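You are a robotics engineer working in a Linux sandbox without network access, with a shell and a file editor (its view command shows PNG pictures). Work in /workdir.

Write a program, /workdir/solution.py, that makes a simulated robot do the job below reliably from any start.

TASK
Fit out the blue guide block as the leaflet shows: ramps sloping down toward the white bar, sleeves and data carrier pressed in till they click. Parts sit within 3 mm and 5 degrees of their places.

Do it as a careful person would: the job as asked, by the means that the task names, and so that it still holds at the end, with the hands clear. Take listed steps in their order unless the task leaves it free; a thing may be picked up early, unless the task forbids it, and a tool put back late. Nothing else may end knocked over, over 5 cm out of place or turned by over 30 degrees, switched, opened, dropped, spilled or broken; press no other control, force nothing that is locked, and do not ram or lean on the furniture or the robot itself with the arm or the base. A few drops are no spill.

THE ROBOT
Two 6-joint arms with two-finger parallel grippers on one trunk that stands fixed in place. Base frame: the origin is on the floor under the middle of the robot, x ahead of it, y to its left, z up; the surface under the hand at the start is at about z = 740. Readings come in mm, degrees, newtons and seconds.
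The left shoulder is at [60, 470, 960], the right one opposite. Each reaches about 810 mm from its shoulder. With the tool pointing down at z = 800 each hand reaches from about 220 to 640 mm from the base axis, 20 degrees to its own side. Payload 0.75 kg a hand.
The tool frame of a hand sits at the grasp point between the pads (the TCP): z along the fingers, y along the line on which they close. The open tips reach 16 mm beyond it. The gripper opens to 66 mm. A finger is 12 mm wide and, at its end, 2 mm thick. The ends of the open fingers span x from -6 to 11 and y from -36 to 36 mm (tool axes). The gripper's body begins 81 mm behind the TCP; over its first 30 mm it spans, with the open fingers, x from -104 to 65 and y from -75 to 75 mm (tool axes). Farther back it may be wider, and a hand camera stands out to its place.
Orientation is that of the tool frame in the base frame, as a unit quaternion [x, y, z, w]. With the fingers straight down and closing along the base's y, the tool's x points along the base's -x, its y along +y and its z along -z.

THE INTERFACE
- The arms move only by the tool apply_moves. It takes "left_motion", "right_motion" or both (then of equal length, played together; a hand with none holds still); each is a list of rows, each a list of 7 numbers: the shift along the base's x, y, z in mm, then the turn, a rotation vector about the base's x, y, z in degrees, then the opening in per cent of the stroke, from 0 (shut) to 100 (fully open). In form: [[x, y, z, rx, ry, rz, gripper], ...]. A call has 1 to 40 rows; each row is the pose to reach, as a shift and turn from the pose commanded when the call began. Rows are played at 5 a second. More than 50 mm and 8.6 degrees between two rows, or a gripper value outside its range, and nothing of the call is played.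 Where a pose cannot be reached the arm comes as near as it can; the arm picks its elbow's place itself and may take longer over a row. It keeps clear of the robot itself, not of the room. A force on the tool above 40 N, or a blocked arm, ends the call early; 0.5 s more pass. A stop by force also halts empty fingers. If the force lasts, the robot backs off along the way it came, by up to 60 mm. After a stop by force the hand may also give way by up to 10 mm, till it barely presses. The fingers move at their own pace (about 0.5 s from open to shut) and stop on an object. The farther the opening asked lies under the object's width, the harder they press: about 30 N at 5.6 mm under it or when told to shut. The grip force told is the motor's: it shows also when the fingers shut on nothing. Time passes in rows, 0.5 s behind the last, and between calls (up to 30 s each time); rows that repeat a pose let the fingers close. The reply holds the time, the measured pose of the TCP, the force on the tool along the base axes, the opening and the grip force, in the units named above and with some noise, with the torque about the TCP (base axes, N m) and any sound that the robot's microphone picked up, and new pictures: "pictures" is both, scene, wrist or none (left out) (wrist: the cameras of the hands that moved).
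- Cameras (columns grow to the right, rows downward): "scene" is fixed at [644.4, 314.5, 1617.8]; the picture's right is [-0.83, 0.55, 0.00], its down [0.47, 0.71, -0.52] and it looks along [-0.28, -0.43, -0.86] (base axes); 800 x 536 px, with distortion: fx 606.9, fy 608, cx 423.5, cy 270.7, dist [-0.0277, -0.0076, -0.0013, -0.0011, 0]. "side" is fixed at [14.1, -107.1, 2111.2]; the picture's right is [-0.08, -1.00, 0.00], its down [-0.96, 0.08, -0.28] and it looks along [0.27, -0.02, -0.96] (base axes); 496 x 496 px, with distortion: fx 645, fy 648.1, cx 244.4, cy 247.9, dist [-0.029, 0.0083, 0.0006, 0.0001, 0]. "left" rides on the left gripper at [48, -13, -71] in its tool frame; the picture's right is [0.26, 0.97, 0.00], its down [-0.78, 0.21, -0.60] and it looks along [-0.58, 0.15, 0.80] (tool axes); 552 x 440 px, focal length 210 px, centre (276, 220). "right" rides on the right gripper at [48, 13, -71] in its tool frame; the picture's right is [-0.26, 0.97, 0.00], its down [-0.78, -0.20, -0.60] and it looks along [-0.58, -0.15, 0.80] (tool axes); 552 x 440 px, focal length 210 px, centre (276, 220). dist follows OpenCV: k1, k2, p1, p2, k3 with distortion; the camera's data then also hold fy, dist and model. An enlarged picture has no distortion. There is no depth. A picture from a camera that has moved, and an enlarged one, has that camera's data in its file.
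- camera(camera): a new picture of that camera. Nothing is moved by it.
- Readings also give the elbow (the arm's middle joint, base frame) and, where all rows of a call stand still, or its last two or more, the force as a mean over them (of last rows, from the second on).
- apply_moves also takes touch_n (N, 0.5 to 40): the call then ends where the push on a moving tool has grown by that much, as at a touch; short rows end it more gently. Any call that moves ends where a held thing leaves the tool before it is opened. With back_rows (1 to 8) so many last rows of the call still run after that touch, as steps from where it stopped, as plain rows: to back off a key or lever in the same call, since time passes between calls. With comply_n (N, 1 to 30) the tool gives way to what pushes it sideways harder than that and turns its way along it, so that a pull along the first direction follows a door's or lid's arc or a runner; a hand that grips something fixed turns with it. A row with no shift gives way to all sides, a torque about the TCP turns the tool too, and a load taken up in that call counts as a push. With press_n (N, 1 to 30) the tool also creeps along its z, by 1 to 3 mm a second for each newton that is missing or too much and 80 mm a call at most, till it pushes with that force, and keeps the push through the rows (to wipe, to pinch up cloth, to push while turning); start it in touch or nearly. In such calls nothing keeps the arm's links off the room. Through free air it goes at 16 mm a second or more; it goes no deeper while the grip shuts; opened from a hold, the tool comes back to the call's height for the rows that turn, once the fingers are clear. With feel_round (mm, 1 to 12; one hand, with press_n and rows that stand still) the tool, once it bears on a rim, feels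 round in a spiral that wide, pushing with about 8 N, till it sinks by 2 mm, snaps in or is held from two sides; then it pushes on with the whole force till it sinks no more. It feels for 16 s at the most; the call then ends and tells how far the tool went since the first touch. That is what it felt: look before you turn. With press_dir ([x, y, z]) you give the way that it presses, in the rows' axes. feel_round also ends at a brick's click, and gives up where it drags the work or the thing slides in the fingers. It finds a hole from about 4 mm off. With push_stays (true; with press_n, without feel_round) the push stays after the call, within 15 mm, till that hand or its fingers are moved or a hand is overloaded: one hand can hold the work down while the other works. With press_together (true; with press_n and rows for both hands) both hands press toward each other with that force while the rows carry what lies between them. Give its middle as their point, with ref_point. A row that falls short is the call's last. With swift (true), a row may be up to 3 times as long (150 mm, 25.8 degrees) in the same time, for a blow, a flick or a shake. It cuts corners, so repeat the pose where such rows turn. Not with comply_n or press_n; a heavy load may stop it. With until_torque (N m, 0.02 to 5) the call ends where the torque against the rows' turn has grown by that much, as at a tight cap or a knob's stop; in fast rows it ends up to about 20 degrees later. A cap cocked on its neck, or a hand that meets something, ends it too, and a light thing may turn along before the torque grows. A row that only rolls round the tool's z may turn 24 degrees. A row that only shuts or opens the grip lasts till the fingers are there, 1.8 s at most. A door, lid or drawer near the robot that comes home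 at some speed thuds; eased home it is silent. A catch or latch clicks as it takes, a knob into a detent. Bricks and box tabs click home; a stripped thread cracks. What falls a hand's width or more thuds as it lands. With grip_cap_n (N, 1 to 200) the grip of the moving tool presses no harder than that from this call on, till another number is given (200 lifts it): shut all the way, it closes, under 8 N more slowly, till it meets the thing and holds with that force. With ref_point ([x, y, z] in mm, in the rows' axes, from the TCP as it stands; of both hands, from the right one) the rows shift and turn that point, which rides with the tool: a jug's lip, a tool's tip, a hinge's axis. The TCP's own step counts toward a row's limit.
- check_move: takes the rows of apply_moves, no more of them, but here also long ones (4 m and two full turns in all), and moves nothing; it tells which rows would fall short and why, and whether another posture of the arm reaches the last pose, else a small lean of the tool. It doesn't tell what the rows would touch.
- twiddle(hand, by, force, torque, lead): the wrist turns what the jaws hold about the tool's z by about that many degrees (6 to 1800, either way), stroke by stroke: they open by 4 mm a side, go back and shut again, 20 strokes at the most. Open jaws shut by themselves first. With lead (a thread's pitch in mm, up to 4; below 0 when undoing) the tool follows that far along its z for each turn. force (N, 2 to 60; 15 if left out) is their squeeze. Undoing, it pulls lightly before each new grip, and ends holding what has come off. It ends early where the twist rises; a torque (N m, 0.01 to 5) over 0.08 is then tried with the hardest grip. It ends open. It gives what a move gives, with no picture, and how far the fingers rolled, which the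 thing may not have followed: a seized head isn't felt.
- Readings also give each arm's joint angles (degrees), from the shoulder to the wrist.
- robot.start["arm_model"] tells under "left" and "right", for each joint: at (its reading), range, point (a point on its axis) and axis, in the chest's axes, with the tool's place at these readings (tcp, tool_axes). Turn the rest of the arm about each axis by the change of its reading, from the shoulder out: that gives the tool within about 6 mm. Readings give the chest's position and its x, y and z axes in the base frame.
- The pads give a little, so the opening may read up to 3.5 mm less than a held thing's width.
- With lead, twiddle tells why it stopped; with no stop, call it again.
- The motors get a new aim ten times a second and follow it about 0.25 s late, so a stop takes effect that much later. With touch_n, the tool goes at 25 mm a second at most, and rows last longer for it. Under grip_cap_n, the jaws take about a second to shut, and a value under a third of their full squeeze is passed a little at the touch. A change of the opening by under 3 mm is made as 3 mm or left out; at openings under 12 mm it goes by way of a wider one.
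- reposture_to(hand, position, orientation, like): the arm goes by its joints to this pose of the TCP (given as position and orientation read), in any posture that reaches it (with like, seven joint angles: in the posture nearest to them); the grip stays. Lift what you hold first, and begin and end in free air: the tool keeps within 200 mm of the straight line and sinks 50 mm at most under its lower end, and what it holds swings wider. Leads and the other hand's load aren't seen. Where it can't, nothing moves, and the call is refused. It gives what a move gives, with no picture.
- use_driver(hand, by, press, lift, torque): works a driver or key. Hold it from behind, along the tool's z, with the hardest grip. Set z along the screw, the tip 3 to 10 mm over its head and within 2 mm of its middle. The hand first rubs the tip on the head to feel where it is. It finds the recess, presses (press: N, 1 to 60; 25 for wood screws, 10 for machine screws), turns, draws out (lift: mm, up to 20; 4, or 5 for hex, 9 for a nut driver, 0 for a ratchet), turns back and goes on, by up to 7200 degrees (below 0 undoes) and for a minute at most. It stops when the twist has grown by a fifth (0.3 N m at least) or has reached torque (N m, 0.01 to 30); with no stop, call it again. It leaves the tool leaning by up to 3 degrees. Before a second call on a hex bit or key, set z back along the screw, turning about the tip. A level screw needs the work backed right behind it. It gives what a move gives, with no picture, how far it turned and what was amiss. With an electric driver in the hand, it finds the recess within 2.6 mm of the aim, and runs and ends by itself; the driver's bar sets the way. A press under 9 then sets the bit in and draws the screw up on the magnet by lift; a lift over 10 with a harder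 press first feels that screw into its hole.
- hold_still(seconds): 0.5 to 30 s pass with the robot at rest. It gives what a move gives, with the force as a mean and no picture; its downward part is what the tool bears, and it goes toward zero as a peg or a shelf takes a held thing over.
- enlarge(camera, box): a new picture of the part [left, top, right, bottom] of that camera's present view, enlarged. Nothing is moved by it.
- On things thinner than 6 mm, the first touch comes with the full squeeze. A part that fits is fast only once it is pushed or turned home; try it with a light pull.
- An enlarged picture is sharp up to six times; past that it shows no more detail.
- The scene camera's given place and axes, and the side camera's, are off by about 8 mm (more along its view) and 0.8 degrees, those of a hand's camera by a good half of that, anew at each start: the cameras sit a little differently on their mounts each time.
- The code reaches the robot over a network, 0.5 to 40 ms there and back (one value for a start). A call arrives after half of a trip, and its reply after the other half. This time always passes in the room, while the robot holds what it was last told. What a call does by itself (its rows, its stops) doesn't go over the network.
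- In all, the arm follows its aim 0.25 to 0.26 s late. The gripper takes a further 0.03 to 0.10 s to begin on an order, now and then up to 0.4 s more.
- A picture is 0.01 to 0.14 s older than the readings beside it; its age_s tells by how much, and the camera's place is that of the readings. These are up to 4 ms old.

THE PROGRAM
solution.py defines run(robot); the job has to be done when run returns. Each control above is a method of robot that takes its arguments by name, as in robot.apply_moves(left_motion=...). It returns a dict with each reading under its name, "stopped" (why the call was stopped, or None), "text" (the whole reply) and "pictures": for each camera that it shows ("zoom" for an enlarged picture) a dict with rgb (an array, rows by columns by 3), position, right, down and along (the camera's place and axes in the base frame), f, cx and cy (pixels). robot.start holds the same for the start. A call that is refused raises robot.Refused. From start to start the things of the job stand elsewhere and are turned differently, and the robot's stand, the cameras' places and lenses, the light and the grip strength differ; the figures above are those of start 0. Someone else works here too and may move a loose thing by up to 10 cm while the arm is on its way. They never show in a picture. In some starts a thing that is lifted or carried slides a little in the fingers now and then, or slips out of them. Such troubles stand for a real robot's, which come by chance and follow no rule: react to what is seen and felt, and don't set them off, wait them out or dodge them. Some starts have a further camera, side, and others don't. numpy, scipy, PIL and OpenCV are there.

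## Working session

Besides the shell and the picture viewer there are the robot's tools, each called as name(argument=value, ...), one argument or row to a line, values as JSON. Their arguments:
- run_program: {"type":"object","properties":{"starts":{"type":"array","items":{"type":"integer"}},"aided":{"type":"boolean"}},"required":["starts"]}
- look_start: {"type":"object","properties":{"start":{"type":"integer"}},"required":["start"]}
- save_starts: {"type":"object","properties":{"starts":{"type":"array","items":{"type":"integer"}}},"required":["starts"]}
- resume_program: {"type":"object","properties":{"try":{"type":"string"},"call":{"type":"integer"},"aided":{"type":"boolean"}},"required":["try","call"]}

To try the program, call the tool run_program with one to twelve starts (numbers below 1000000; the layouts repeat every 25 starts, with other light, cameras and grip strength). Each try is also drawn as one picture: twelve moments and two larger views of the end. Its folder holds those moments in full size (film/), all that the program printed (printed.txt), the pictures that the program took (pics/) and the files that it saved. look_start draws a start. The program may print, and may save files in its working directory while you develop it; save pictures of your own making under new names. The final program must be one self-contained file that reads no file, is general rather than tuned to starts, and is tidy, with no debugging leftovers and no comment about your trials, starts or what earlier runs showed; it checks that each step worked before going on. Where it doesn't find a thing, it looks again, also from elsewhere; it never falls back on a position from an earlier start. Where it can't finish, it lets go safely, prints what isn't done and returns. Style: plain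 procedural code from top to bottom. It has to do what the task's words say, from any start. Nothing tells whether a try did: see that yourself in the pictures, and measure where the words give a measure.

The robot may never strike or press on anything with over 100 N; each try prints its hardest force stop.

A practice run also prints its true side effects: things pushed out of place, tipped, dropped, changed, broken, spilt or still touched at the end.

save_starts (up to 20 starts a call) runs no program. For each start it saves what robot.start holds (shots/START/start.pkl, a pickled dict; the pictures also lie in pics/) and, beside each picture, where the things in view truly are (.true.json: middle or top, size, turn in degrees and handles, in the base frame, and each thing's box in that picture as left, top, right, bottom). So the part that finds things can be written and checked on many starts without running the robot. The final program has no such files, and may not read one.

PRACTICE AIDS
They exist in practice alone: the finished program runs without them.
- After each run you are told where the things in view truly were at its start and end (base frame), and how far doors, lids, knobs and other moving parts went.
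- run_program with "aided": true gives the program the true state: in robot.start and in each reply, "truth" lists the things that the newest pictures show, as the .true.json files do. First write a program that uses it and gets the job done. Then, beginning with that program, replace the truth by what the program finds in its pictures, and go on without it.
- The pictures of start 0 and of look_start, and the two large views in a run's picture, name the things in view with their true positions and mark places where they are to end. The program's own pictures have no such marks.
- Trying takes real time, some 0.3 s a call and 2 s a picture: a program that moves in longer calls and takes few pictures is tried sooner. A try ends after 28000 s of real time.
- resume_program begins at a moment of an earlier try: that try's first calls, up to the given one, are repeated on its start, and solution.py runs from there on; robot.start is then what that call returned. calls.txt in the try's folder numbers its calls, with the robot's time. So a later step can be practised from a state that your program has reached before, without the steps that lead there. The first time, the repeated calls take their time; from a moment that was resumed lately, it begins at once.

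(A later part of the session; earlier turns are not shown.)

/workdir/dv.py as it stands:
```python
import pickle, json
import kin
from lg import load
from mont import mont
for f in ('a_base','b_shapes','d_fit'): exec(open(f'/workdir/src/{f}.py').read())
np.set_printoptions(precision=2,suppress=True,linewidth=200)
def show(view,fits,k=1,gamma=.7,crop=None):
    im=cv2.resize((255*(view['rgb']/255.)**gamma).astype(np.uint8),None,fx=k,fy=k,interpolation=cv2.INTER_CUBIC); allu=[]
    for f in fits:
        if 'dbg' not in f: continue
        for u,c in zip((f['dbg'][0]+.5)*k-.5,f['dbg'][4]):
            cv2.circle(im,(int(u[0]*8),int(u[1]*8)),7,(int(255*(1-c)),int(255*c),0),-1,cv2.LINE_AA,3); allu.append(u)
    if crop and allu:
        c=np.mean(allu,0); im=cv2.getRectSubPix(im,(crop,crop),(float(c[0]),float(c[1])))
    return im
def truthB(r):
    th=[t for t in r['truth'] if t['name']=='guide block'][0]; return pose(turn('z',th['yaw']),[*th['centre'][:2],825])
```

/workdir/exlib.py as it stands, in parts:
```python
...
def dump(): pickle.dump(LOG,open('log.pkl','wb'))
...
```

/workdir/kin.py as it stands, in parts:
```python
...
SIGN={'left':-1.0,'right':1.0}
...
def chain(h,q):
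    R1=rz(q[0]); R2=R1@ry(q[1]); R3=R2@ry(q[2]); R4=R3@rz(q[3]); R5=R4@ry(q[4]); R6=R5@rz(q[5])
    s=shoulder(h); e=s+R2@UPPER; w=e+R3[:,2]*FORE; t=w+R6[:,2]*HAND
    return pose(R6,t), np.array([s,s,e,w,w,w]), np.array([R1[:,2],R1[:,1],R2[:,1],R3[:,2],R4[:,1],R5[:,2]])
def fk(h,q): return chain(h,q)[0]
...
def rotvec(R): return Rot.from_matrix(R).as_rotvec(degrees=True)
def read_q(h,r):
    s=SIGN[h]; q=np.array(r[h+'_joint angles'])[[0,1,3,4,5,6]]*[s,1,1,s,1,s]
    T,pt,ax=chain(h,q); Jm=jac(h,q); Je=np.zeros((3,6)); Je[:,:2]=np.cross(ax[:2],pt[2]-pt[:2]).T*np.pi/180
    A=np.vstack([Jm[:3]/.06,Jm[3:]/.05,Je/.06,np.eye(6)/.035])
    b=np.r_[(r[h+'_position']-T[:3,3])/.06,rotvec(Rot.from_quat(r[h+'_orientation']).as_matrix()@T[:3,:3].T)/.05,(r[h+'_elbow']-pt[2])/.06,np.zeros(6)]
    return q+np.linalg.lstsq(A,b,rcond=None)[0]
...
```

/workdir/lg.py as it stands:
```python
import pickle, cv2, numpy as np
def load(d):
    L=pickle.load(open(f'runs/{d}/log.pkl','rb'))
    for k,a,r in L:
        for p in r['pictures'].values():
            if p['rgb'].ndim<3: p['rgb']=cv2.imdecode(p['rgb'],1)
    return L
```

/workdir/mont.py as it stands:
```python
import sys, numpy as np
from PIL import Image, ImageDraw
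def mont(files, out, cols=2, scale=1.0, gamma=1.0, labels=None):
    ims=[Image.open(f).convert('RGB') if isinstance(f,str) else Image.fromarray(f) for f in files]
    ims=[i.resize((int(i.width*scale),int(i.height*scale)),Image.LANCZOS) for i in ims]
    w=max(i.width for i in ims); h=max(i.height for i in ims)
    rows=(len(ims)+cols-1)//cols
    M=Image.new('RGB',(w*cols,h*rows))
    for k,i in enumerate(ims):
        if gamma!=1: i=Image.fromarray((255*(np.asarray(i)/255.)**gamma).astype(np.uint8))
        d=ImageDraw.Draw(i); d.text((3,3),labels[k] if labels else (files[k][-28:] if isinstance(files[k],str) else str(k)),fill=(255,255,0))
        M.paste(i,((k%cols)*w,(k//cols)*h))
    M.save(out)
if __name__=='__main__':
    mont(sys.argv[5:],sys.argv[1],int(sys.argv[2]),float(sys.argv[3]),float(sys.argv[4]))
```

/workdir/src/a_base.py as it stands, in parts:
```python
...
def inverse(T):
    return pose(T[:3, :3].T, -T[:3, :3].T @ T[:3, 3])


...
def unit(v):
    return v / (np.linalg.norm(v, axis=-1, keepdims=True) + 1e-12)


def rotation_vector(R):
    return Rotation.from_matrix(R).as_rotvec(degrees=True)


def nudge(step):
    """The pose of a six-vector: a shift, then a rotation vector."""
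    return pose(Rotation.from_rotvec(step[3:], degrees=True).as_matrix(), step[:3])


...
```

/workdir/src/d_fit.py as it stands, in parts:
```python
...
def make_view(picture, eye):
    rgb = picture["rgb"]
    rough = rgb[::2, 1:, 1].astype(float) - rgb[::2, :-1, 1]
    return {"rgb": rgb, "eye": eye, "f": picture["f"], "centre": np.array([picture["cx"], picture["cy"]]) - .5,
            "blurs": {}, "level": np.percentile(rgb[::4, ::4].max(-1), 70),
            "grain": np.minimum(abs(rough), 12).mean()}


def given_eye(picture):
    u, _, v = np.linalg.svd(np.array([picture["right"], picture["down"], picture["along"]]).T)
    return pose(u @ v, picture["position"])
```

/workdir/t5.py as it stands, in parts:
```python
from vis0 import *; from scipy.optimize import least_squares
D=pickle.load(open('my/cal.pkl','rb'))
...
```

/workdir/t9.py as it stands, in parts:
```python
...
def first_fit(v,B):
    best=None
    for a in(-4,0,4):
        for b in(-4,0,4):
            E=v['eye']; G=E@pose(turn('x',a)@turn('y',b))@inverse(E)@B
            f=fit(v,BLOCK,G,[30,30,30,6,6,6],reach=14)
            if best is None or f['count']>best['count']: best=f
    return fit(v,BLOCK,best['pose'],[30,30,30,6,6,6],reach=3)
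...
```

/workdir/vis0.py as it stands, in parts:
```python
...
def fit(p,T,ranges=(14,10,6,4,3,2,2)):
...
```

View /workdir/my/a.png

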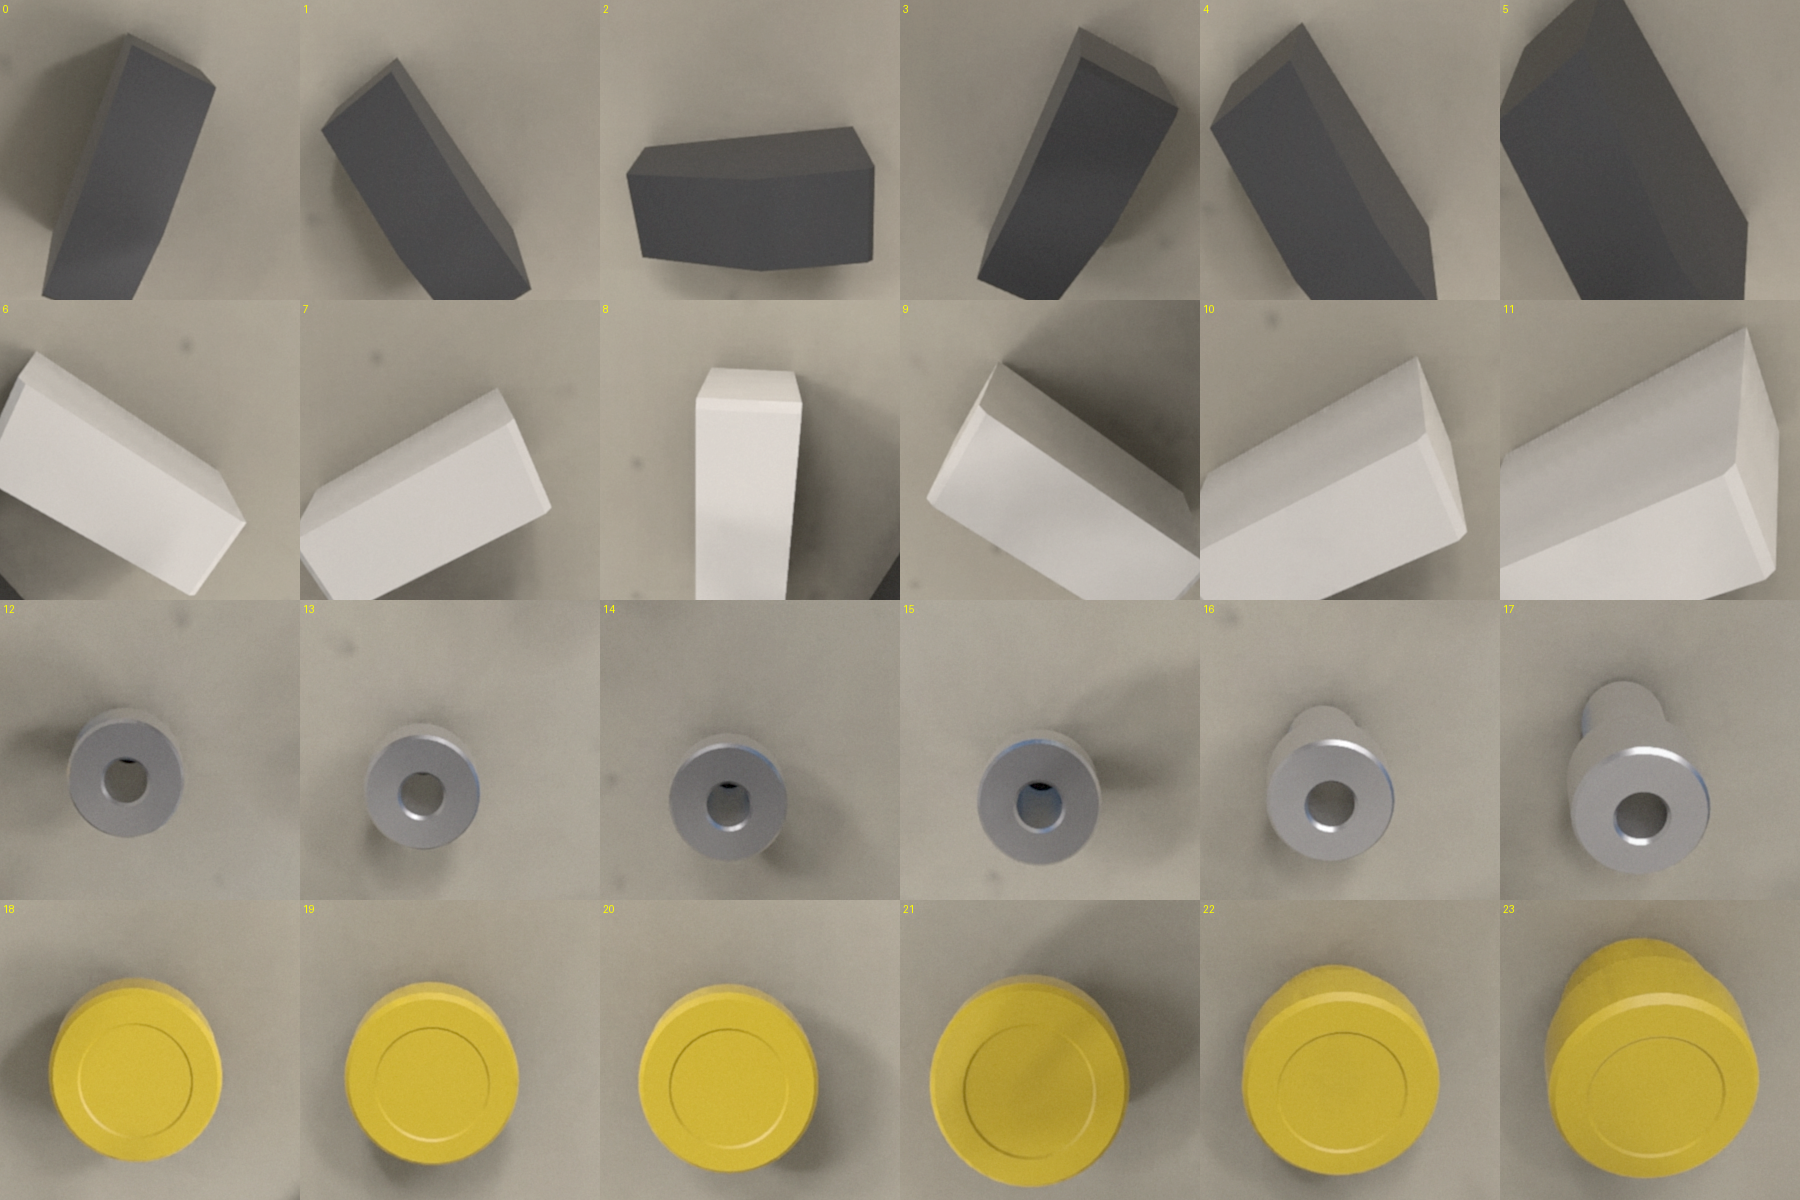

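```bash
cd /workdir; cat > t4.py <<'E'
from dv import *
from t9 import first_fit
out={}
for st in (0,3,10):
    L=load(f'005_start{st}'); B=truthB(L[0][2])
    ims=[];D=[]; last={}
    for k,a,r in L:
        if k=='move' and r['pictures']:
            h=a['h']; p=r['pictures'][h]; Tc=given_eye(p); v=make_view(p,Tc)
            f=first_fit(v,B)
            if h in last:
                f2=fit(v,BLOCK,Tc@last[h]@inverse(Tc)@B,[30,30,30,6,6,6],reach=14); f2=fit(v,BLOCK,f2['pose'],[30,30,30,6,6,6],reach=3)
                if f2['count']>f['count']: f=f2
            Tt=B@inverse(f['pose'])@Tc; q=kin.read_q(h,r)
            if f['count']>200: last[h]=inverse(Tt)@Tc
            D.append(dict(h=h,tag=a['tag'],q=q,qs=a['qs'],Tc=Tc,Tt=Tt,H=f['info'],n=f['count'],m=f['share'],B=B,age=p.get('age_s')))
            if a['tag']=='cal': ims.append(show(v,[f])); print(st,h,q.round(0),f['count'],f['share'].round(2),Tt[:3,3]-Tc[:3,3],rotation_vector(Tt[:3,:3]@Tc[:3,:3].T))
    out[st]=D
    if st==0: mont(ims[:6]+ims[-6:],'my/a.png',4,.8)
pickle.dump(out,open('my/cal.pkl','wb'))
E
time python3 t4.py; sed -i 's/^from vis0 import \*;/from kin import *; inv=np.linalg.inv;/' t5.py; time python3 t5.py
```

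```text
0 right [ 31.  10. 102.   0.  72.  16.] 310 0.6 [-12.34   0.08   6.41] [ 2.34 -1.76  1.47]
0 right [ 38.  20.  93.  -2.  56. -77.] 503 0.86 [-1.66 -6.84  5.44] [ 2.43 -1.3   1.54]
0 right [ 43.  18.  90.   6.  71. -54.] 479 0.83 [-3.85 -5.91  4.76] [ 2.96 -1.44  1.28]
0 right [  23.   12.  100.    5.   67. -133.] 434 0.56 [ 2.08 -4.55  6.23] [ 2.65 -1.84  1.25]
0 right [ 31.   1. 117.  28.  50. -60.] 557 0.91 [-5.96 -8.9   2.03] [ 1.97 -3.41  0.02]
0 right [45. 30. 72. -1. 80. -1.] 434 0.73 [-9.91 -4.02  4.95] [ 2.93 -1.23  1.8 ]
0 right [ 35.   2. 110.  10.  57. -33.] 494 0.76 [-9.85 -5.85  3.12] [ 2.25 -2.83  0.93]
0 right [  34.   18.   91.   20.   52. -120.] 499 0.88 [ 1.68 -8.9   6.26] [ 2.28 -2.46  0.5 ]
0 right [ 49.   1. 115.  -3.  36.  35.] 579 0.81 [-14.86  -0.96   3.9 ] [ 1.54 -2.35  1.01]
0 right [ 54.   1. 115. -17.  44. 118.] 381 0.74 [-14.86   7.47   7.92] [ 1.26 -1.05  1.59]
0 right [ 41.   7. 108.  -0.  32. -26.] 358 0.79 [-9.8  -8.09  3.34] [ 1.54 -2.48  0.88]
0 right [ 31.   8. 103.  -2.  72.   1.] 279 0.47 [-12.07  -1.59   5.39] [ 2.44 -1.79  1.63]
0 right [28. 14. 94. -3. 68. 53.] 167 0.97 [-11.86   4.41   7.13] [ 1.49 -1.6   1.55]
0 right [ 36.  -0. 111.   0.  69. -12.] 420 0.54 [-12.15  -3.34   4.07] [ 2.56 -2.1   1.52]
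0 right [ 37.  10. 105.   1.  70. -12.] 408 0.58 [-10.45  -3.65   4.12] [ 2.85 -1.93  1.5 ]
0 right [ 44.  16. 100.  -5.  41.  49.] 405 0.94 [-14.87   0.19   4.93] [ 1.47 -2.24  1.2 ]
0 right [ 31.   7. 103.  -5.  64.  39.] 253 0.95 [-14.38   2.33   6.29] [ 1.79 -1.9   1.66]
0 right [ 29.   7. 113.  -0.  64. -84.] 473 0.61 [-1.99 -5.37  5.23] [ 2.83 -1.47  1.36]
0 right [ 38.   1. 119.  -1.  49.  18.] 380 0.48 [-14.18  -0.64   4.69] [ 1.91 -2.23  1.23]
0 right [33. 15. 92. -2. 64.  3.] 326 0.73 [-12.29  -3.47   4.45] [ 2.06 -2.11  1.57]
0 right [ 47.  18.  95.   2.  60. -24.] 470 0.83 [-7.99 -5.69  4.34] [ 2.61 -1.6   1.31]
0 right [ 14.   4. 110.  26.  54. -42.] 486 0.74 [-8.93 -8.38  3.56] [ 1.09 -3.29  0.09]
0 right [ 38.   9. 112. -12.  48.  25.] 226 0.57 [-14.47  -0.98   4.1 ] [ 1.83 -1.68  1.59]
0 right [ 41.  13. 107. -25.  44.  64.] 192 0.95 [-16.45   2.15   3.83] [ 1.35 -1.07  1.92]
0 right [ 20.  -3. 130.  30.  34. -84.] 525 0.68 [ -7.33 -10.92   4.51] [ 0.56 -3.41 -0.27]
0 right [  34.   16.  104.   33.   50. -104.] 426 0.84 [  0.99 -11.14   3.75] [ 2.11 -2.93 -0.31]
0 left [-54.  54.  38.  -7.  77.  62.] 421 0.83 [-4.59  3.21  0.63] [-3.46  1.01  1.47]
0 left [-48.  29.  87. -18.  38. -80.] 300 0.75 [0.61 0.18 9.51] [-2.72  0.76  2.69]
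0 left [-52.  21.  85.   4.  59.   9.] 413 0.5 [-9.82 -0.36 -3.53] [-3.49 -0.54  1.9 ]
0 left [-47.  47.  39.  -3.  91.  94.] 516 0.69 [-2.27  3.79 -0.6 ] [-3.72  0.72  1.1 ]
0 left [-37.  36.  65. -26.  69.  99.] 633 0.84 [-1.6   3.86  1.4 ] [-3.42  0.17  2.37]
0 left [-55.  47.  38. -17.  84.  78.] 327 0.9 [-1.92  3.51  2.67] [-3.3   1.7   1.43]
0 left [-51.  54.  32. -27.  78.  44.] 366 0.91 [-4.24  3.1   3.84] [-3.11  1.26  1.78]
0 left [-51.  22. 100. -24.  32. 100.] 506 0.79 [-1.53  5.21  2.13] [-3.    0.38  3.09]
0 left [-52.  55.  33. -24.  74.  46.] 344 0.92 [-4.86  3.15  3.46] [-3.17  1.13  1.83]
0 left [-48.  48.  49.  -1.  86.  33.] 507 0.66 [-5.46  2.38  0.29] [-3.38  0.43  1.54]
0 left [-58.  42.  66.  23.  57. -34.] 222 0.59 [-7.48 -0.56  1.2 ] [-3.2   1.1   1.34]
0 left [-44.  44.  52. -17.  64. -62.] 256 0.8 [-1.67 -0.03  8.19] [-3.05  0.98  1.79]
0 left [-48.  43.  46.  -1.  96. -15.] 311 0.49 [-5.08  1.28  3.58] [-3.2  0.9  1.1]
0 left [-57.  27.  87.   7.  37.  22.] 457 0.77 [-5.95  2.12  1.3 ] [-3.38  0.91  1.98]
0 left [-58.  21.  88.   9.  45. -46.] 595 0.78 [-6.95 -1.3   4.93] [-3.11  1.09  1.73]
0 left [-60.  52.  33.   0.  80.  -9.] 451 0.74 [-8.    1.83  2.63] [-3.2   1.1   0.78]
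0 left [-51.  53.  41. -15.  59.  30.] 330 0.88 [-4.73  2.21  3.39] [-3.29  0.98  1.86]
0 left [-59.  18.  90.  10.  50.  77.] 528 0.75 [-4.26  4.29  0.28] [-3.62  1.21  1.52]
0 left [-57.  41.  60.  29.  62. -40.] 196 0.91 [-8.09 -0.64  0.53] [-3.12  1.16  0.98]
0 left [-49.  38.  70. -21.  44.  14.] 385 0.79 [-3.97  0.99  4.66] [-3.02  0.58  2.49]
0 left [-52.  40.  58.   4.  78. -12.] 348 0.57 [-6.63  0.27  2.4 ] [-3.29  0.85  1.34]
0 left [-55.  42.  46.  -0.  88. -47.] 434 0.68 [-7.02 -0.91  5.08] [-3.05  1.    1.07]
0 left [-53.  32.  76.  -0.  51. -16.] 442 0.73 [-6.27 -0.34  3.77] [-3.21  0.68  1.9 ]
0 left [-46.  32.  76. -22.  51. 130.] 533 0.79 [0.99 5.47 2.12] [-3.52  0.82  2.42]
0 left [-49.  43.  52.  -3.  89. -44.] 273 0.66 [-5.35 -1.37  4.89] [-3.    0.83  1.43]
0 left [-50.  55.  27. -21.  77. 133.] 394 0.8 [0.81 4.87 2.27] [-3.78  1.68  1.35]
3 right [37. 23. 96. -9. 29.  1.] 135 0.42 [ 6.59 -5.24  4.01] [-2.86  0.95  2.09]
3 right [35. 24. 84. -0. 78. 57.] 186 0.76 [ 3.63 -7.57  4.04] [-1.33  1.73  2.47]
3 right [ 40.  32.  73.  -2.  63. -18.] 325 0.56 [ 8.81 -2.99  4.92] [-2.26  1.33  2.46]
3 right [ 45.  31.  69.   6.  79. -55.] 509 0.88 [9.53 0.45 3.68] [-1.87  1.27  2.72]
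3 right [ 27.  25.  83.   6.  72. -78.] 642 0.85 [7.98 2.37 3.32] [-1.42  1.69  2.78]
3 right [ 35.  13. 102.  27.  53. -38.] 559 0.86 [ 8.62 -4.19  1.53] [-1.11  0.55  3.36]
3 right [ 46.  48.  41.  -0.  94. -24.] 452 0.79 [10.22 -1.3   4.54] [-1.95  1.45  2.34]
3 right [ 37.  14.  94.   9.  61. -30.] 544 0.81 [ 8.5  -2.73  3.81] [-1.85  0.97  2.76]
3 right [ 37.  31.  71.  19.  59. -68.] 351 0.77 [ 7.43 -1.52  3.72] [-1.84  0.84  2.73]
3 right [ 50.  13. 100.  -4.  40.  97.] 408 0.75 [ 1.18 -8.93 -3.05] [-2.45  0.18  2.33]
3 right [ 53.  12. 101. -14.  46.  61.] 518 0.75 [ 5.71 -9.62  1.14] [-2.73  0.32  2.08]
3 right [ 43.  19.  91.  -1.  39. -82.] 497 0.89 [4.6  1.73 3.32] [-2.74  0.45  2.17]
3 right [ 34.  21.  85.  -1.  78. -27.] 480 0.68 [10.19 -2.39  5.63] [-1.67  1.92  2.55]
3 right [32. 27. 73. -3. 75. 95.] 128 0.89 [ 0.49 -5.44  1.26] [-1.86  1.85  2.33]
3 right [38. 12. 96.  0. 72.  9.] 356 0.5 [ 7.61 -5.76  3.3 ] [-1.59  1.27  2.52]
3 right [ 39.  22.  87.   2.  77. -50.] 605 0.86 [8.76 0.87 4.04] [-1.68  1.45  2.57]
3 right [45. 27. 82. -4. 47. 22.] 319 0.76 [ 6.69 -7.44  2.52] [-2.52  0.6   2.4 ]
3 right [34. 20. 86. -5. 68. 44.] 154 0.91 [ 4.02 -7.84  2.58] [-1.71  1.39  2.43]
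3 right [ 33.  18.  97.   0.  69. -46.] 625 0.84 [ 8.98 -0.33  4.6 ] [-1.57  1.71  2.62]
3 right [ 41.  13. 104.  -1.  53.  45.] 279 0.6 [ 4.7  -8.83  2.27] [-1.91  1.19  2.62]
3 right [36. 27. 72. -2. 71. 11.] 217 0.61 [ 7.27 -6.05  4.03] [-1.92  1.4   2.42]
3 right [ 48.  30.  75.   2.  68. -54.] 453 0.83 [8.31 0.04 4.8 ] [-2.22  0.91  2.55]
3 right [ 20.  16.  94.  24.  57. -53.] 398 0.57 [ 8.85 -2.07  3.04] [-1.17  1.23  3.21]
3 right [ 40.  21.  95. -10.  54. -24.] 445 0.66 [ 8.19 -1.75  5.48] [-2.49  1.31  2.16]
3 right [ 43.  24.  90. -22.  49.  55.] 160 0.96 [ 4.89 -8.74  2.54] [-2.74  0.91  1.78]
3 right [  25.    9.  115.   24.   36. -137.] 381 0.5 [2.1  5.2  2.44] [-1.52  0.78  3.09]
3 left [-61.  44.  56.  25.  65. -71.] 367 0.83 [ 8.52  3.99 -2.1 ] [-2.84  2.91  5.9 ]
3 left [-47.  45.  45.   6.  85. -71.] 278 0.87 [ 6.91  3.8  -1.01] [-1.51  2.63  5.55]
3 left [-48.  45.  55.  -7.  69.  64.] 441 0.86 [ 0.9   5.57 -3.61] [-1.09  3.73  5.71]
3 left [-42.  24.  95. -20.  35. -78.] 300 0.81 [9.85 2.91 0.18] [-2.26  4.41  5.51]
3 left [-45.  16.  92.   4.  56.   8.] 359 0.44 [-2.12  0.24 -7.27] [-1.73  1.91  6.65]
3 left [-47.  52.  42.  -1.  74. -27.] 321 0.83 [ 4.38  2.72 -0.14] [-1.67  3.46  5.49]
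3 left [-56.  54.  28.   1.  89.  13.] 426 0.82 [ 2.34  4.96 -2.15] [-1.02  3.2   5.13]
3 left [-40.  41.  53.  -3.  84.  94.] 546 0.72 [ 0.99  8.05 -5.7 ] [-1.05  2.98  5.81]
3 left [-47.  49.  46. -18.  69.  28.] 338 0.78 [2.49 3.45 0.21] [-0.7   4.56  4.93]
3 left [-61.  52.  38.  12.  79. -62.] 423 0.64 [ 6.98  3.33 -1.26] [-1.82  3.02  5.63]
3 left [-31.  31.  74. -27.  65. 101.] 676 0.91 [ 0.89  4.1  -4.05] [-1.52  4.44  5.1 ]
3 left [-51.  47.  50. -10.  66. -28.] 370 0.65 [5.08 1.82 1.1 ] [-1.15  4.33  5.32]
3 left [-50.  40.  56. -18.  75.  64.] 355 0.79 [ 0.32  5.17 -1.31] [-0.14  4.22  5.15]
3 left [-45.  51.  40.  -7.  81. -71.] 318 0.77 [7.2  3.   0.16] [-1.1   3.62  5.38]
3 left [-45.  46.  53. -28.  69.  48.] 405 0.91 [1.25 2.92 0.8 ] [-0.31  4.89  4.86]
3 left [-44.  17. 108. -26.  30. 101.] 514 0.76 [ 1.54  4.6  -5.08] [-1.94  4.59  5.9 ]
3 left [-47.  45.  53. -26.  65.  50.] 368 0.92 [1.31 3.15 0.5 ] [-0.6   5.05  4.73]
3 left [-41.  42.  61.  -1.  81.  34.] 440 0.58 [ 0.06  4.73 -2.73] [-0.84  2.44  6.03]
3 left [-52.  36.  76.  23.  53. -36.] 213 0.74 [ 5.13  3.87 -3.32] [-2.7   2.47  6.53]
3 left [ -44.   56.   30.   -1.   98. -150.] 254 0.72 [ 6.9   9.03 -3.59] [-1.04  2.45  5.26]
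3 left [-37.  42.  61. -19.  61.  11.] 315 0.73 [2.97 1.27 0.31] [-1.71  4.42  5.33]
3 left [-51.  46.  43.   1.  76. -26.] 442 0.85 [ 4.23  2.68 -1.14] [-1.73  3.62  5.37]
3 left [-42.  36.  59.  -1.  90. -15.] 312 0.59 [4.39 2.47 0.69] [-0.48  2.95  5.68]
3 left [-51.  22.  95.   7.  34.  21.] 481 0.77 [ 2.69  3.94 -4.48] [-2.38  4.07  6.2 ]
3 left [-56.  50.  33.   1. 100.   7.] 574 0.75 [ 1.89  4.72 -1.23] [-0.42  2.44  5.35]
3 left [-53.  16.  96.  11.  43. -99.] 373 0.87 [10.17  3.59 -0.89] [-2.51  3.79  6.14]
10 right [38. 25. 93. -8. 30. -0.] 158 0.89 [-9.67  5.62  7.79] [ 0.19 -3.1   2.28]
10 right [32. 27. 77. -1. 80. 57.] 270 0.83 [-1.89  3.63  5.75] [ 0.27 -3.18  1.58]
10 right [ 41.  31.  74.  -2.  62. -19.] 242 0.63 [-6.59  4.1   5.42] [ 0.36 -3.23  1.58]
10 right [ 44.  26.  77.   6.  75. -55.] 434 0.82 [-4.81  4.83  5.98] [ 0.24 -3.08  1.21]
10 right [ 26.  30.  71.   6.  76. -77.] 498 0.65 [-3.79  4.4   8.77] [-0.9  -2.9   1.13]
10 right [ 31.  11. 105.  27.  52. -39.] 530 0.66 [-3.72 -1.13  3.75] [-0.43 -3.34  0.97]
10 right [ 48.  40.  56.  -0.  87. -24.] 372 0.71 [-4.85  6.36  4.37] [ 0.65 -2.8   1.26]
10 right [ 34.  14.  94.   9.  60. -30.] 396 0.54 [-4.28  2.02  5.52] [ 0.18 -3.17  1.37]
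10 right [ 38.  28.  76.  19.  57. -69.] 212 0.61 [-4.49  1.7   7.49] [-0.58 -2.74  0.69]
10 right [ 49.   6. 108.  -5.  38.  97.] 452 0.8 [-11.37   1.19   7.41] [ 0.98 -3.72  2.07]
10 right [ 51.   7. 108. -15.  44.  62.] 443 0.77 [-9.94  4.79  6.09] [ 1.24 -3.41  2.53]
10 right [ 44.  16.  95.  -1.  37. -82.] 284 0.67 [-9.54  3.2   8.72] [ 0.05 -2.95  1.83]
10 right [ 31.  26.  77.  -2.  81. -27.] 347 0.56 [-3.55  6.02  5.74] [-0.18 -3.05  1.56]
10 right [32. 35. 61. -3. 80. 95.] 268 0.9 [-2.56  5.06  6.47] [-0.45 -3.05  1.34]
10 right [32. 14. 92. -0. 73.  9.] 354 0.58 [-3.7   3.49  3.49] [ 0.38 -3.55  1.59]
10 right [ 35.  23.  85.   2.  77. -50.] 522 0.74 [-3.54  4.58  5.11] [ 0.09 -3.18  1.38]
10 right [47. 24. 88. -4. 45. 22.] 358 0.94 [-8.4   3.12  5.45] [ 0.92 -3.34  2.09]
10 right [32. 24. 77. -5. 72. 43.] 239 0.96 [-3.94  4.2   6.35] [ 0.19 -3.28  1.79]
10 right [ 28.  24.  88.   0.  71. -46.] 461 0.61 [-3.68  4.71  5.49] [-0.18 -3.24  1.62]
10 right [ 36.  13. 103.  -1.  53.  45.] 327 0.74 [-5.17  1.57  5.52] [ 0.68 -3.58  2.17]
10 right [36. 31. 67. -2. 73. 10.] 287 0.96 [-5.52  4.2   5.16] [ 0.4  -3.38  1.52]
10 right [ 47.  26.  86.   2.  64. -54.] 405 0.84 [-5.56  5.12  6.37] [ 0.45 -2.98  1.62]
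10 right [ 20.  24.  84.  23.  60. -51.] 300 0.55 [-4.9   0.85  7.43] [-1.32 -3.01  0.61]
10 right [ 38.  23.  91. -10.  55. -24.] 286 0.55 [-5.94  5.88  6.94] [ 0.43 -2.89  2.23]
10 right [ 43.  26.  87. -22.  50.  55.] 234 0.93 [-9.31  6.14  6.89] [ 0.76 -3.06  2.87]
10 right [  23.   14.  107.   23.   38. -135.] 585 0.79 [-7.03  0.68 10.01] [-1.61 -3.    1.04]
10 left [-65.  43.  58.  26.  64. -71.] 427 0.78 [-6.19  1.49 -0.31] [ 2.16 -0.51 -3.58]
10 left [-55.  36.  64.   6.  76. -72.] 293 0.87 [-7.05 -1.14  2.65] [ 0.9   0.18 -4.19]
10 left [-53.  40.  64.  -8.  65.  64.] 432 0.71 [6.87 2.15 1.82] [-0.14 -0.52 -4.36]
10 left [-51.  19. 103. -21.  33. -77.] 488 0.87 [-8.02 -3.68  2.35] [ 0.71 -1.9  -4.1 ]
10 left [-59.  10. 100.   4.  54.   8.] 658 0.89 [1.43 4.47 2.85] [ 0.89 -0.66 -4.13]
10 left [-52.  41.  60.  -1.  65. -27.] 318 0.55 [-4.04  4.18  1.53] [ 0.57 -0.52 -4.31]
10 left [-49.  27.  77.  -4.  73.  50.] 534 0.71 [5.85 3.92 1.86] [-0.26  0.04 -4.48]
10 left [-53.  46.  45.   5.  64.  -6.] 291 0.7 [-1.03  6.    1.07] [ 1.45 -0.95 -4.01]
10 left [-51.  47.  52. -19.  65.  30.] 417 0.81 [ 2.2   4.81 -0.05] [-0.23 -1.63 -4.12]
10 left [-56.  47.  50. -10.  66. -28.] 411 0.73 [-4.42  4.13  0.98] [ 0.26 -1.38 -4.19]
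10 left [-56.  43.  51. -18.  78.  63.] 374 0.79 [6.74 1.73 1.13] [-0.87 -1.09 -4.23]
10 left [-51.  43.  57.  -7.  74. -69.] 305 0.7 [-6.75 -0.39  2.92] [ 0.09 -0.46 -4.36]
10 left [-49.  43.  57. -28.  68.  49.] 392 0.76 [ 3.53  3.98 -0.77] [-0.89 -1.76 -3.85]
10 left [-56.  16. 109. -27.  29. 104.] 499 0.87 [ 6.89 -1.93  2.7 ] [ 0.04 -1.75 -3.96]
10 left [-51.  44.  54. -26.  65.  51.] 385 0.83 [ 4.36  3.91 -0.6 ] [-0.69 -1.91 -3.98]
10 left [-51.  30.  80.  -1.  72.  34.] 573 0.77 [3.84 3.94 3.16] [-0.25  0.37 -4.42]
10 left [-60.  29.  87.  26.  49. -40.] 270 0.44 [-3.16  3.64  1.25] [ 1.97 -0.36 -3.72]
10 left [ -52.   41.   58.   -1.   85. -150.] 192 0.8 [ -3.54 -10.22   2.53] [ 0.19  0.36 -4.52]
10 left [-43.  29.  82. -21.  53.  14.] 413 0.65 [-0.81  5.45 -0.76] [-0.07 -1.4  -4.18]
10 left [-56.  40.  53.   1.  71. -26.] 426 0.74 [-3.49  4.56  1.51] [ 0.82 -0.69 -4.17]
10 left [-54.  25.  75.  -1.  83. -15.] 467 0.6 [-1.68  4.36  4.3 ] [-0.22  0.43 -4.4 ]
10 left [-60.  19.  98.   8.  32.  21.] 515 0.84 [3.55 3.61 1.95] [ 1.43 -1.5  -3.75]
10 left [-63.  14.  98.  10.  42. -47.] 518 0.59 [-3.94  3.17  0.45] [ 1.48 -1.34 -3.89]
10 left [-60.  42.  51.   0.  71.  -9.] 500 0.9 [-1.48  5.23  1.63] [ 0.74 -0.99 -4.13]
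10 left [-49.  39.  68. -18.  47.  34.] 455 0.87 [ 2.32  4.46 -0.53] [ 0.45 -1.84 -3.99]
10 left [-51.  51.  38. -17.  80.  52.] 414 0.78 [5.91 4.14 0.39] [-0.72 -1.02 -4.25]
mode 0
0 mad [0.57 0.37 0.62 0.11 0.16 0.08] blk [ 7.74 -0.8   0.33]
3 mad [0.39 0.29 0.38 0.08 0.12 0.06] blk [-5.94 -1.93 -0.18]
10 mad [0.56 0.41 0.5  0.12 0.15 0.11] blk [4.17 2.12 0.38]
mode 1
0 mad [0.58 0.37 0.57 0.1  0.15 0.07] blk [ 7.52 -0.86  0.33]
   off [ 1.06 -0.22  0.02 -2.94 -1.61 -0.29] mnt [-1.4  -1.89 -3.91 -0.24  0.22  0.17] cmp [ 0.02 -0.05 -0.09 -0.25 -0.68] bl 
   off [-0.64 -0.3  -0.04  1.45 -2.54 -3.01] mnt [ -0.17  -1.88 -11.1   -0.58  -0.07  -0.13] cmp [ 0.02  0.12 -0.02 -0.25 -1.3 ] bl 
3 mad [0.37 0.27 0.37 0.08 0.11 0.07] blk [-5.96 -2.08 -0.19]
   off [ 0.67 -0.07  0.18 -2.59  1.18 -4.62] mnt [ 2.28 -2.98  2.69  0.09  0.02 -0.11] cmp [-0.01 -0.04 -0.   -0.14 -0.43] bl 
   off [-0.07 -0.11 -0.09 -0.62  1.94 -2.21] mnt [-2.63  5.14 -0.32  0.18  0.13  0.07] cmp [-0.    0.11 -0.11 -0.3  -0.5 ] bl 
10 mad [0.5  0.37 0.42 0.13 0.14 0.12] blk [4.11 1.65 0.35]
   off [ 0.3   0.37  0.07 -0.12  0.66  4.13] mnt [ 1.04 -2.43 -4.37 -0.12 -0.16  0.15] cmp [ 0.01 -0.24 -0.18  0.19 -0.77] bl 
   off [ 1.22 -0.54 -0.26 -2.25 -3.02  0.05] mnt [ 0.61  4.78 -5.3   0.01  0.35  0.22] cmp [ 0.02  0.24  0.16  0.09 -0.85] bl 
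mode 2
0 mad [0.53 0.4  0.59 0.1  0.15 0.08] blk [ 7.54 -0.85  0.34]
   off [ 1.06 -0.19 -0.   -2.93 -1.76 -0.3 ] mnt [-1.42 -1.87 -3.91 -0.25  0.22  0.17] cmp [ 0.02 -0.05 -0.17 -0.35  0.12] bl [-0.   -0.02 -0.    0.03  0.18 -0.06]
   off [-0.65 -0.26 -0.02  1.45 -2.56 -3.02] mnt [ -0.16  -1.83 -11.09  -0.59  -0.07  -0.13] cmp [ 0.02  0.12 -0.04 -0.35 -0.08] bl [ 0.   -0.03 -0.    0.02  0.06 -0.1 ]
3 mad [0.38 0.25 0.36 0.08 0.1  0.08] blk [-5.92 -2.06 -0.19]
   off [ 0.67 -0.06  0.17 -2.59  1.17 -4.58] mnt [ 2.25 -2.98  2.69  0.09  0.05 -0.14] cmp [-0.01 -0.05  0.04 -0.16 -0.41] bl [-0.   -0.01  0.02 -0.02  0.01 -0.  ]
   off [-0.07 -0.09 -0.13 -0.62  1.89 -2.22] mnt [-2.63  5.2  -0.31  0.16  0.12  0.06] cmp [-0.    0.12 -0.27 -0.47  0.61] bl [ 0.   -0.01 -0.01  0.05  0.1  -0.11]
10 mad [0.51 0.37 0.42 0.11 0.14 0.12] blk [4.06 1.62 0.35]
   off [ 0.29  0.34  0.07 -0.12  0.69  4.28] mnt [ 0.89 -2.45 -4.39 -0.1  -0.07  0.02] cmp [ 0.01 -0.24  0.01  0.21 -1.13] bl [-0.    0.04  0.01 -0.07 -0.04  0.03]
   off [ 1.22 -0.5  -0.21 -2.26 -3.05  0.06] mnt [ 0.61  4.75 -5.29  0.01  0.35  0.22] cmp [0.02 0.23 0.28 0.06 0.3 ] bl [ 0.   -0.06 -0.02 -0.03  0.03 -0.1 ]
mode 3
0 mad [0.5  0.35 0.59 0.11 0.15 0.07] blk [ 7.47 -0.84  0.32]
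   off [ 1.07 -0.24  0.17 -2.96 -1.64 -0.26] mnt [-1.43 -1.79 -4.02 -0.24  0.22  0.17] cmp [ 0.03 -0.08 -0.07 -0.26 -1.14] bl [-0.01 -0.02 -0.04  0.03 -0.02  0.03]
   off [-0.64 -0.3  -0.02  1.45 -2.55 -2.99] mnt [ -0.16  -1.88 -11.06  -0.58  -0.07  -0.13] cmp [ 0.01  0.12 -0.05 -0.2  -1.14] bl [ 0.02  0.01  0.   -0.02  0.01 -0.  ]
3 mad [0.37 0.26 0.31 0.09 0.11 0.07] blk [-5.72 -1.98 -0.18]
   off [ 0.69 -0.09  0.2  -2.59  1.19 -4.24] mnt [ 1.91 -2.95  2.65  0.08  0.25 -0.41] cmp [-0.   -0.06 -0.04 -0.13  0.02] bl [-0.   -0.03 -0.02 -0.03 -0.01 -0.04]
   off [-0.08 -0.09 -0.2  -0.62  1.93 -2.25] mnt [-2.61  5.24 -0.41  0.19  0.12  0.08] cmp [ 0.    0.12 -0.17 -0.24 -0.33] bl [-0.   -0.03 -0.01 -0.02  0.01 -0.02]
10 mad [0.53 0.36 0.43 0.13 0.12 0.1 ] blk [4.18 1.66 0.35]
   off [ 0.31  0.37  0.11 -0.11  0.67  4.29] mnt [ 0.88 -2.42 -4.37 -0.12 -0.07  0.02] cmp [ 0.01 -0.26 -0.17  0.18 -0.28] bl [-0.01 -0.   -0.01 -0.03 -0.01 -0.04]
   off [ 1.22 -0.49 -0.25 -2.26 -3.04  0.04] mnt [ 0.62  4.79 -5.33  0.01  0.36  0.23] cmp [ 0.02  0.23  0.16  0.16 -0.58] bl [-0.01  0.02  0.02 -0.01  0.03 -0.05]
{'left': array([[  0.26,  -0.78,  -0.58,  49.05],
       [  0.97,   0.21,   0.15, -12.52],
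       [ -0.  ,  -0.6 ,   0.8 , -71.2 ],
       [  0.  ,   0.  ,   0.  ,   1.  ]]), 'right': array([[ -0.26,  -0.78,  -0.58,  48.01],
       [  0.97,  -0.21,  -0.15,  13.09],
       [ -0.  ,  -0.6 ,   0.8 , -70.9 ],
       [  0.  ,   0.  ,   0.  ,   1.  ]])}
[[0.   0.   0.   0.69]
 [0.   0.   0.   0.87]
 [0.   0.   0.   0.33]
 [0.   0.   0.   0.  ]]
real	1m9.095s
user	1m8.571s
sys	0m0.676s

real	1m48.995s
user	2m12.028s
sys	0m0.080s
```

```bash
cd /workdir; cat > t12.py <<'E'
from dv import *
import sys
D=pickle.load(open('my/cal.pkl','rb'))
from kin import chain,fk,SIGN,rotvec
M0={'right':np.array([[-.257,-.7744,-.5781,48],[.9664,-.2068,-.1525,13],[0,-.598,.8016,-71],[0,0,0,1]]),'left':np.array([[.257,-.775,-.5773,48],[.9664,.2054,.1546,-13],[0,-.598,.8017,-71],[0,0,0,1]])}
for h in M0: u,_,v=np.linalg.svd(M0[h][:3,:3]); M0[h][:3,:3]=u@v
def grav(h,q):
    T,pt,ax=chain(h,q); e,w=pt[2],pt[3]; s=pt[0]
    ms=[(0.8,s+.68*(e-s)),(.32,e+.35*(w-e)),(.41,e+.85*(w-e)),(.12,w+T[:3,2]*45),(.75,w+T[:3,2]*100-T[:3,0]*20)]
    first=[0,0,1,2,3,4]
    return np.array([sum(np.cross((c-pt[j])/1000,[0,0,-9.81*m])@ax[j] for m,c in ms[first[j]:]) for j in range(6)])
def tw(T,pt,ax): return np.r_[np.radians(np.cross(ax,T[:3,3]-pt)),ax]
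def tr(v): return np.r_[v,0,0,0]
def cols(h,q,T):
    F,pt,ax=chain(h,q); g=grav(h,q); C={}
    C['off']=([tw(T,p,a) for p,a in zip(pt,ax)],[1,1,1,3,3,3])
    C['mnt']=([tr(T[:3,i]) for i in range(3)]+[tw(T,T[:3,3],T[:3,i]) for i in range(3)],[4,4,5,.4,.4,.4])
    C['base']=([tr(e) for e in np.eye(3)]+[tw(T,pt[0],e) for e in np.eye(3)[:2]],[4,4,4,.4,.4])
    C['link']=([tr(unit(pt[2]-pt[0])),tr(ax[3])],[3,3])
    C['lat']=([tr(ax[1]),tr(ax[4]),tr(np.cross(ax[3],ax[4])),tr(np.cross(ax[4],ax[5]))],[2]*4)
    C['skew']=([tw(T,pt[1],np.cross(ax[0],ax[1])),tw(T,pt[2],unit(pt[2]-pt[0])),tw(T,pt[2],np.cross(ax[2],ax[3])),tw(T,pt[3],np.cross(ax[3],ax[4])),tw(T,pt[3],np.cross(ax[4],ax[5]))],[.5]*5)
    C['cmp']=([tw(T,pt[j],ax[j])*g[j] for j in(1,2,3,4)],[.5,.5,1,1])
    C['gain']=([tw(T,pt[j],ax[j])*(q[j]-[40*SIGN[h],25,80,0,60,0][j])/60 for j in range(6)],[.6]*6)
    return C
def solve(st,keys,verbose=False):
    A=[];b=[];W=[];data=[d for d in D[st] if d['n']>150 and d['tag'][:4]!='step']; n=None
    def build(X):
        A=[];b=[];W=[]
        for d in data:
            h=d['h']; x=X[3:3+n] if h=='left' else X[3+n:]
            q=d['q']+x[:6]; T=fk(h,q)@M0[h]@nudge(x[6:12]); C=cols(h,q,T); J=np.array([c for k in keys for c in C[k][0]]).T
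            Jb=-np.array([tr([1,0,0]),tr([0,1,0]),tw(T,d['B'][:3,3],UP)]).T
            Z=np.zeros((6,n)); A.append(np.c_[Jb,J,Z] if h=='left' else np.c_[Jb,Z,J]); b.append(np.r_[d['Tt'][:3,3]-T[:3,3],rotvec(d['Tt'][:3,:3]@T[:3,:3].T)]+J[:,:12]@x[:12])
        return np.array(A),np.array(b)
    C=cols('left',data[0]['q'],np.eye(4)); sg=np.concatenate([C[k][1] for k in keys]); n=len(sg); sg=np.r_[BS,BS,.3,sg,sg]; X=np.zeros(len(sg))
    for it in range(3):
        A,b=build(X); s=np.array([.3,.3,.3,.08,.08,.08]); w=np.ones(len(A))
        for j in range(4):
            Aw=(A/s[:,None]*w[:,None,None]).reshape(-1,len(sg)); X=np.linalg.solve(Aw.T@Aw+np.diag(sg**-2.),Aw.T@(b/s*w[:,None]).ravel()); r=b-A@X; w=1/np.sqrt(1+((r/s)**2).mean(1)/4)
    print(st,'+'.join(keys[2:]),'mad',1.48*np.median(abs(r),0),'blk',X[:3])
    if verbose:
        for x in (X[3:3+n],X[3+n:]):
            i=0;o=''
            for k in keys: m=len(C[k][1]); o+=f' {k} {x[i:i+m].round(1 if k!="cmp" else 2)}'; i+=m
            print('   ',o)
BS=10
for ex in ([],['base'],['link'],['lat'],['skew'],['cmp'],['gain']):
    for st in D: solve(st,['off','mnt']+ex)
BS=.4
for st in D: solve(st,['off','mnt','base','link','lat','skew','cmp','gain'],True)
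for st in D:
  for h in SIGN:
    E=np.array([gap(fk(h,d['q'])@M0[h],d['Tc']) for d in D[st] if d['h']==h]); print(st,h,E.mean(0),E.std(0))
E
OMP_NUM_THREADS=1 python3 t12.py
```

```text
0  mad [0.59 0.36 0.6  0.1  0.16 0.08] blk [ 8.05 -0.88  0.37]
3  mad [0.39 0.28 0.35 0.08 0.11 0.07] blk [-5.99 -2.24 -0.18]
10  mad [0.55 0.43 0.5  0.11 0.13 0.11] blk [4.61 2.7  0.43]
0 base mad [0.42 0.29 0.57 0.09 0.16 0.07] blk [ 6.44 -1.43  0.16]
3 base mad [0.41 0.28 0.35 0.06 0.1  0.06] blk [-5.49 -1.51 -0.12]
10 base mad [0.5  0.39 0.37 0.1  0.11 0.1 ] blk [4.05 0.96 0.05]
0 link mad [0.48 0.37 0.62 0.08 0.17 0.08] blk [6.94 0.73 0.5 ]
3 link mad [0.4  0.26 0.34 0.07 0.11 0.06] blk [-6.38 -2.13 -0.17]
10 link mad [0.49 0.34 0.41 0.11 0.12 0.12] blk [5.41 0.55 0.3 ]
0 lat mad [0.56 0.36 0.69 0.09 0.17 0.08] blk [ 8.06 -0.19  0.29]
3 lat mad [0.36 0.24 0.38 0.07 0.11 0.06] blk [-6.16 -1.96 -0.21]
10 lat mad [0.56 0.39 0.46 0.11 0.1  0.11] blk [4.48 1.71 0.3 ]
0 skew mad [0.64 0.34 0.62 0.08 0.15 0.07] blk [ 8.25 -0.61  0.3 ]
3 skew mad [0.35 0.32 0.33 0.07 0.11 0.06] blk [-5.93 -2.21 -0.2 ]
10 skew mad [0.53 0.38 0.49 0.12 0.12 0.09] blk [4.25 2.75 0.32]
0 cmp mad [0.6  0.4  0.52 0.1  0.15 0.07] blk [ 7.75 -1.    0.36]
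3 cmp mad [0.37 0.28 0.38 0.08 0.1  0.06] blk [-6.08 -2.39 -0.19]
10 cmp mad [0.57 0.35 0.41 0.13 0.13 0.12] blk [4.56 2.19 0.4 ]
0 gain mad [0.44 0.36 0.58 0.09 0.15 0.09] blk [ 6.47 -1.61  0.31]
3 gain mad [0.37 0.28 0.35 0.08 0.1  0.08] blk [-6.33 -2.64 -0.21]
10 gain mad [0.47 0.34 0.4  0.12 0.13 0.12] blk [5.01 2.59 0.43]
0 base+link+lat+skew+cmp+gain mad [0.37 0.27 0.49 0.08 0.12 0.07] blk [ 0.1  -0.02  0.19]
     off [ 0.8  0.5  0.5 -2.7 -1.6 -0.4] mnt [-0.2 -1.3 -3.1 -0.1  0.2  0.2] base [-2.4  3.1 -2.4 -0.5  0.1] link [ 1.4 -1. ] lat [-1.4 -0.8 -0.   1.3] skew [-0.1 -0.1 -0.   0.2 -0. ] cmp [-0.03 -0.19 -0.3   0.05] gain [ 0.4 -0.  -0.2 -0.2  0.  -0. ]
     off [-1.   0.6  1.1  1.6 -2.5 -3. ] mnt [ -0.5  -0.9 -11.7  -0.4  -0.1  -0.1] base [-7.3 -1.6 -1.9  0.4 -0.6] link [2.2 0.7] lat [-0.3  0.9 -1.3  0.7] skew [ 0.3  0.4 -0.2 -0.2 -0. ] cmp [-0.01 -0.2  -0.31  0.01] gain [ 0.2 -0.3 -0.4 -0.3  0.2  0. ]
3 base+link+lat+skew+cmp+gain mad [0.27 0.27 0.33 0.07 0.1  0.06] blk [-0.11 -0.02 -0.05]
     off [ 0.8 -0.   0.1 -2.4  1.3 -4.6] mnt [ 1.6 -2.5  2.5  0.2  0.  -0.1] base [ 4.5  2.2  0.1 -0.3  0.2] link [ 0.6 -0.1] lat [ 0.8 -0.7 -1.6  0.3] skew [-0.2 -0.   0.2  0.2  0.1] cmp [ 0.03 -0.14 -0.38 -0.09] gain [ 0.1 -0.3  0.  -0.4  0.1 -0. ]
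     off [ 0.1 -0.3  0.1 -0.5  2.1 -2.2] mnt [-3.   5.1 -0.8  0.3  0.1  0. ] base [ 6.8 -0.4 -1.3  0.   0.1] link [0.4 1.8] lat [0.3 0.2 0.1 0.3] skew [0.2 0.2 0.1 0.1 0.1] cmp [-0.01  0.07 -0.32 -0.53] gain [-0.1  0.1 -0.2 -0.1 -0.2 -0. ]
10 base+link+lat+skew+cmp+gain mad [0.39 0.26 0.3  0.12 0.09 0.07] blk [ 0.09 -0.02 -0.01]
     off [ 0.1  1.  -0.2  0.3  0.5  4.5] mnt [ 1.6 -3.5 -4.5 -0.1 -0.1  0. ] base [-3.8  1.2  1.8 -0.7 -0. ] link [1.5 1.2] lat [-0.7 -0.2 -0.9 -0.5] skew [ 0.1  0.1  0.  -0.  -0. ] cmp [ 0.02 -0.16 -0.06  0.6 ] gain [-0.  -0.4 -0.1 -0.2  0.3 -0. ]
     off [ 0.7 -2.   0.2 -2.  -2.6 -0.3] mnt [ 0.7  4.4 -4.6  0.   0.3  0.2] base [-5.   1.  -0.2 -0.3 -0.4] link [-4.2  2.7] lat [-0.3  0.5  0.4 -2. ] skew [-0.4 -0.  -0.2 -0.3  0.1] cmp [ 0.1   0.3   1.   -0.41] gain [ 0.1  0.4  0.   0.5 -0.3 -0.1]
0 left [ 1.21  0.37  0.93  0.1  -0.05 -0.08] [1.12 1.01 0.89 0.08 0.05 0.06]
0 right [-0.55  0.36  0.3   0.13  0.04 -0.03] [0.37 0.35 0.28 0.07 0.06 0.06]
3 left [-0.72 -0.09  0.77  0.04 -0.05 -0.01] [0.9  0.91 0.87 0.05 0.02 0.03]
3 right [-0.6  -0.15 -0.27  0.05 -0.01 -0.06] [0.23 0.3  0.28 0.04 0.03 0.06]
10 left [ 0.74 -0.6  -0.69  0.04 -0.03  0.03] [0.78 0.65 0.56 0.04 0.03 0.05]
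10 right [ 0.14 -0.09  0.04  0.04  0.   -0.05] [0.22 0.26 0.28 0.04 0.03 0.05]
```

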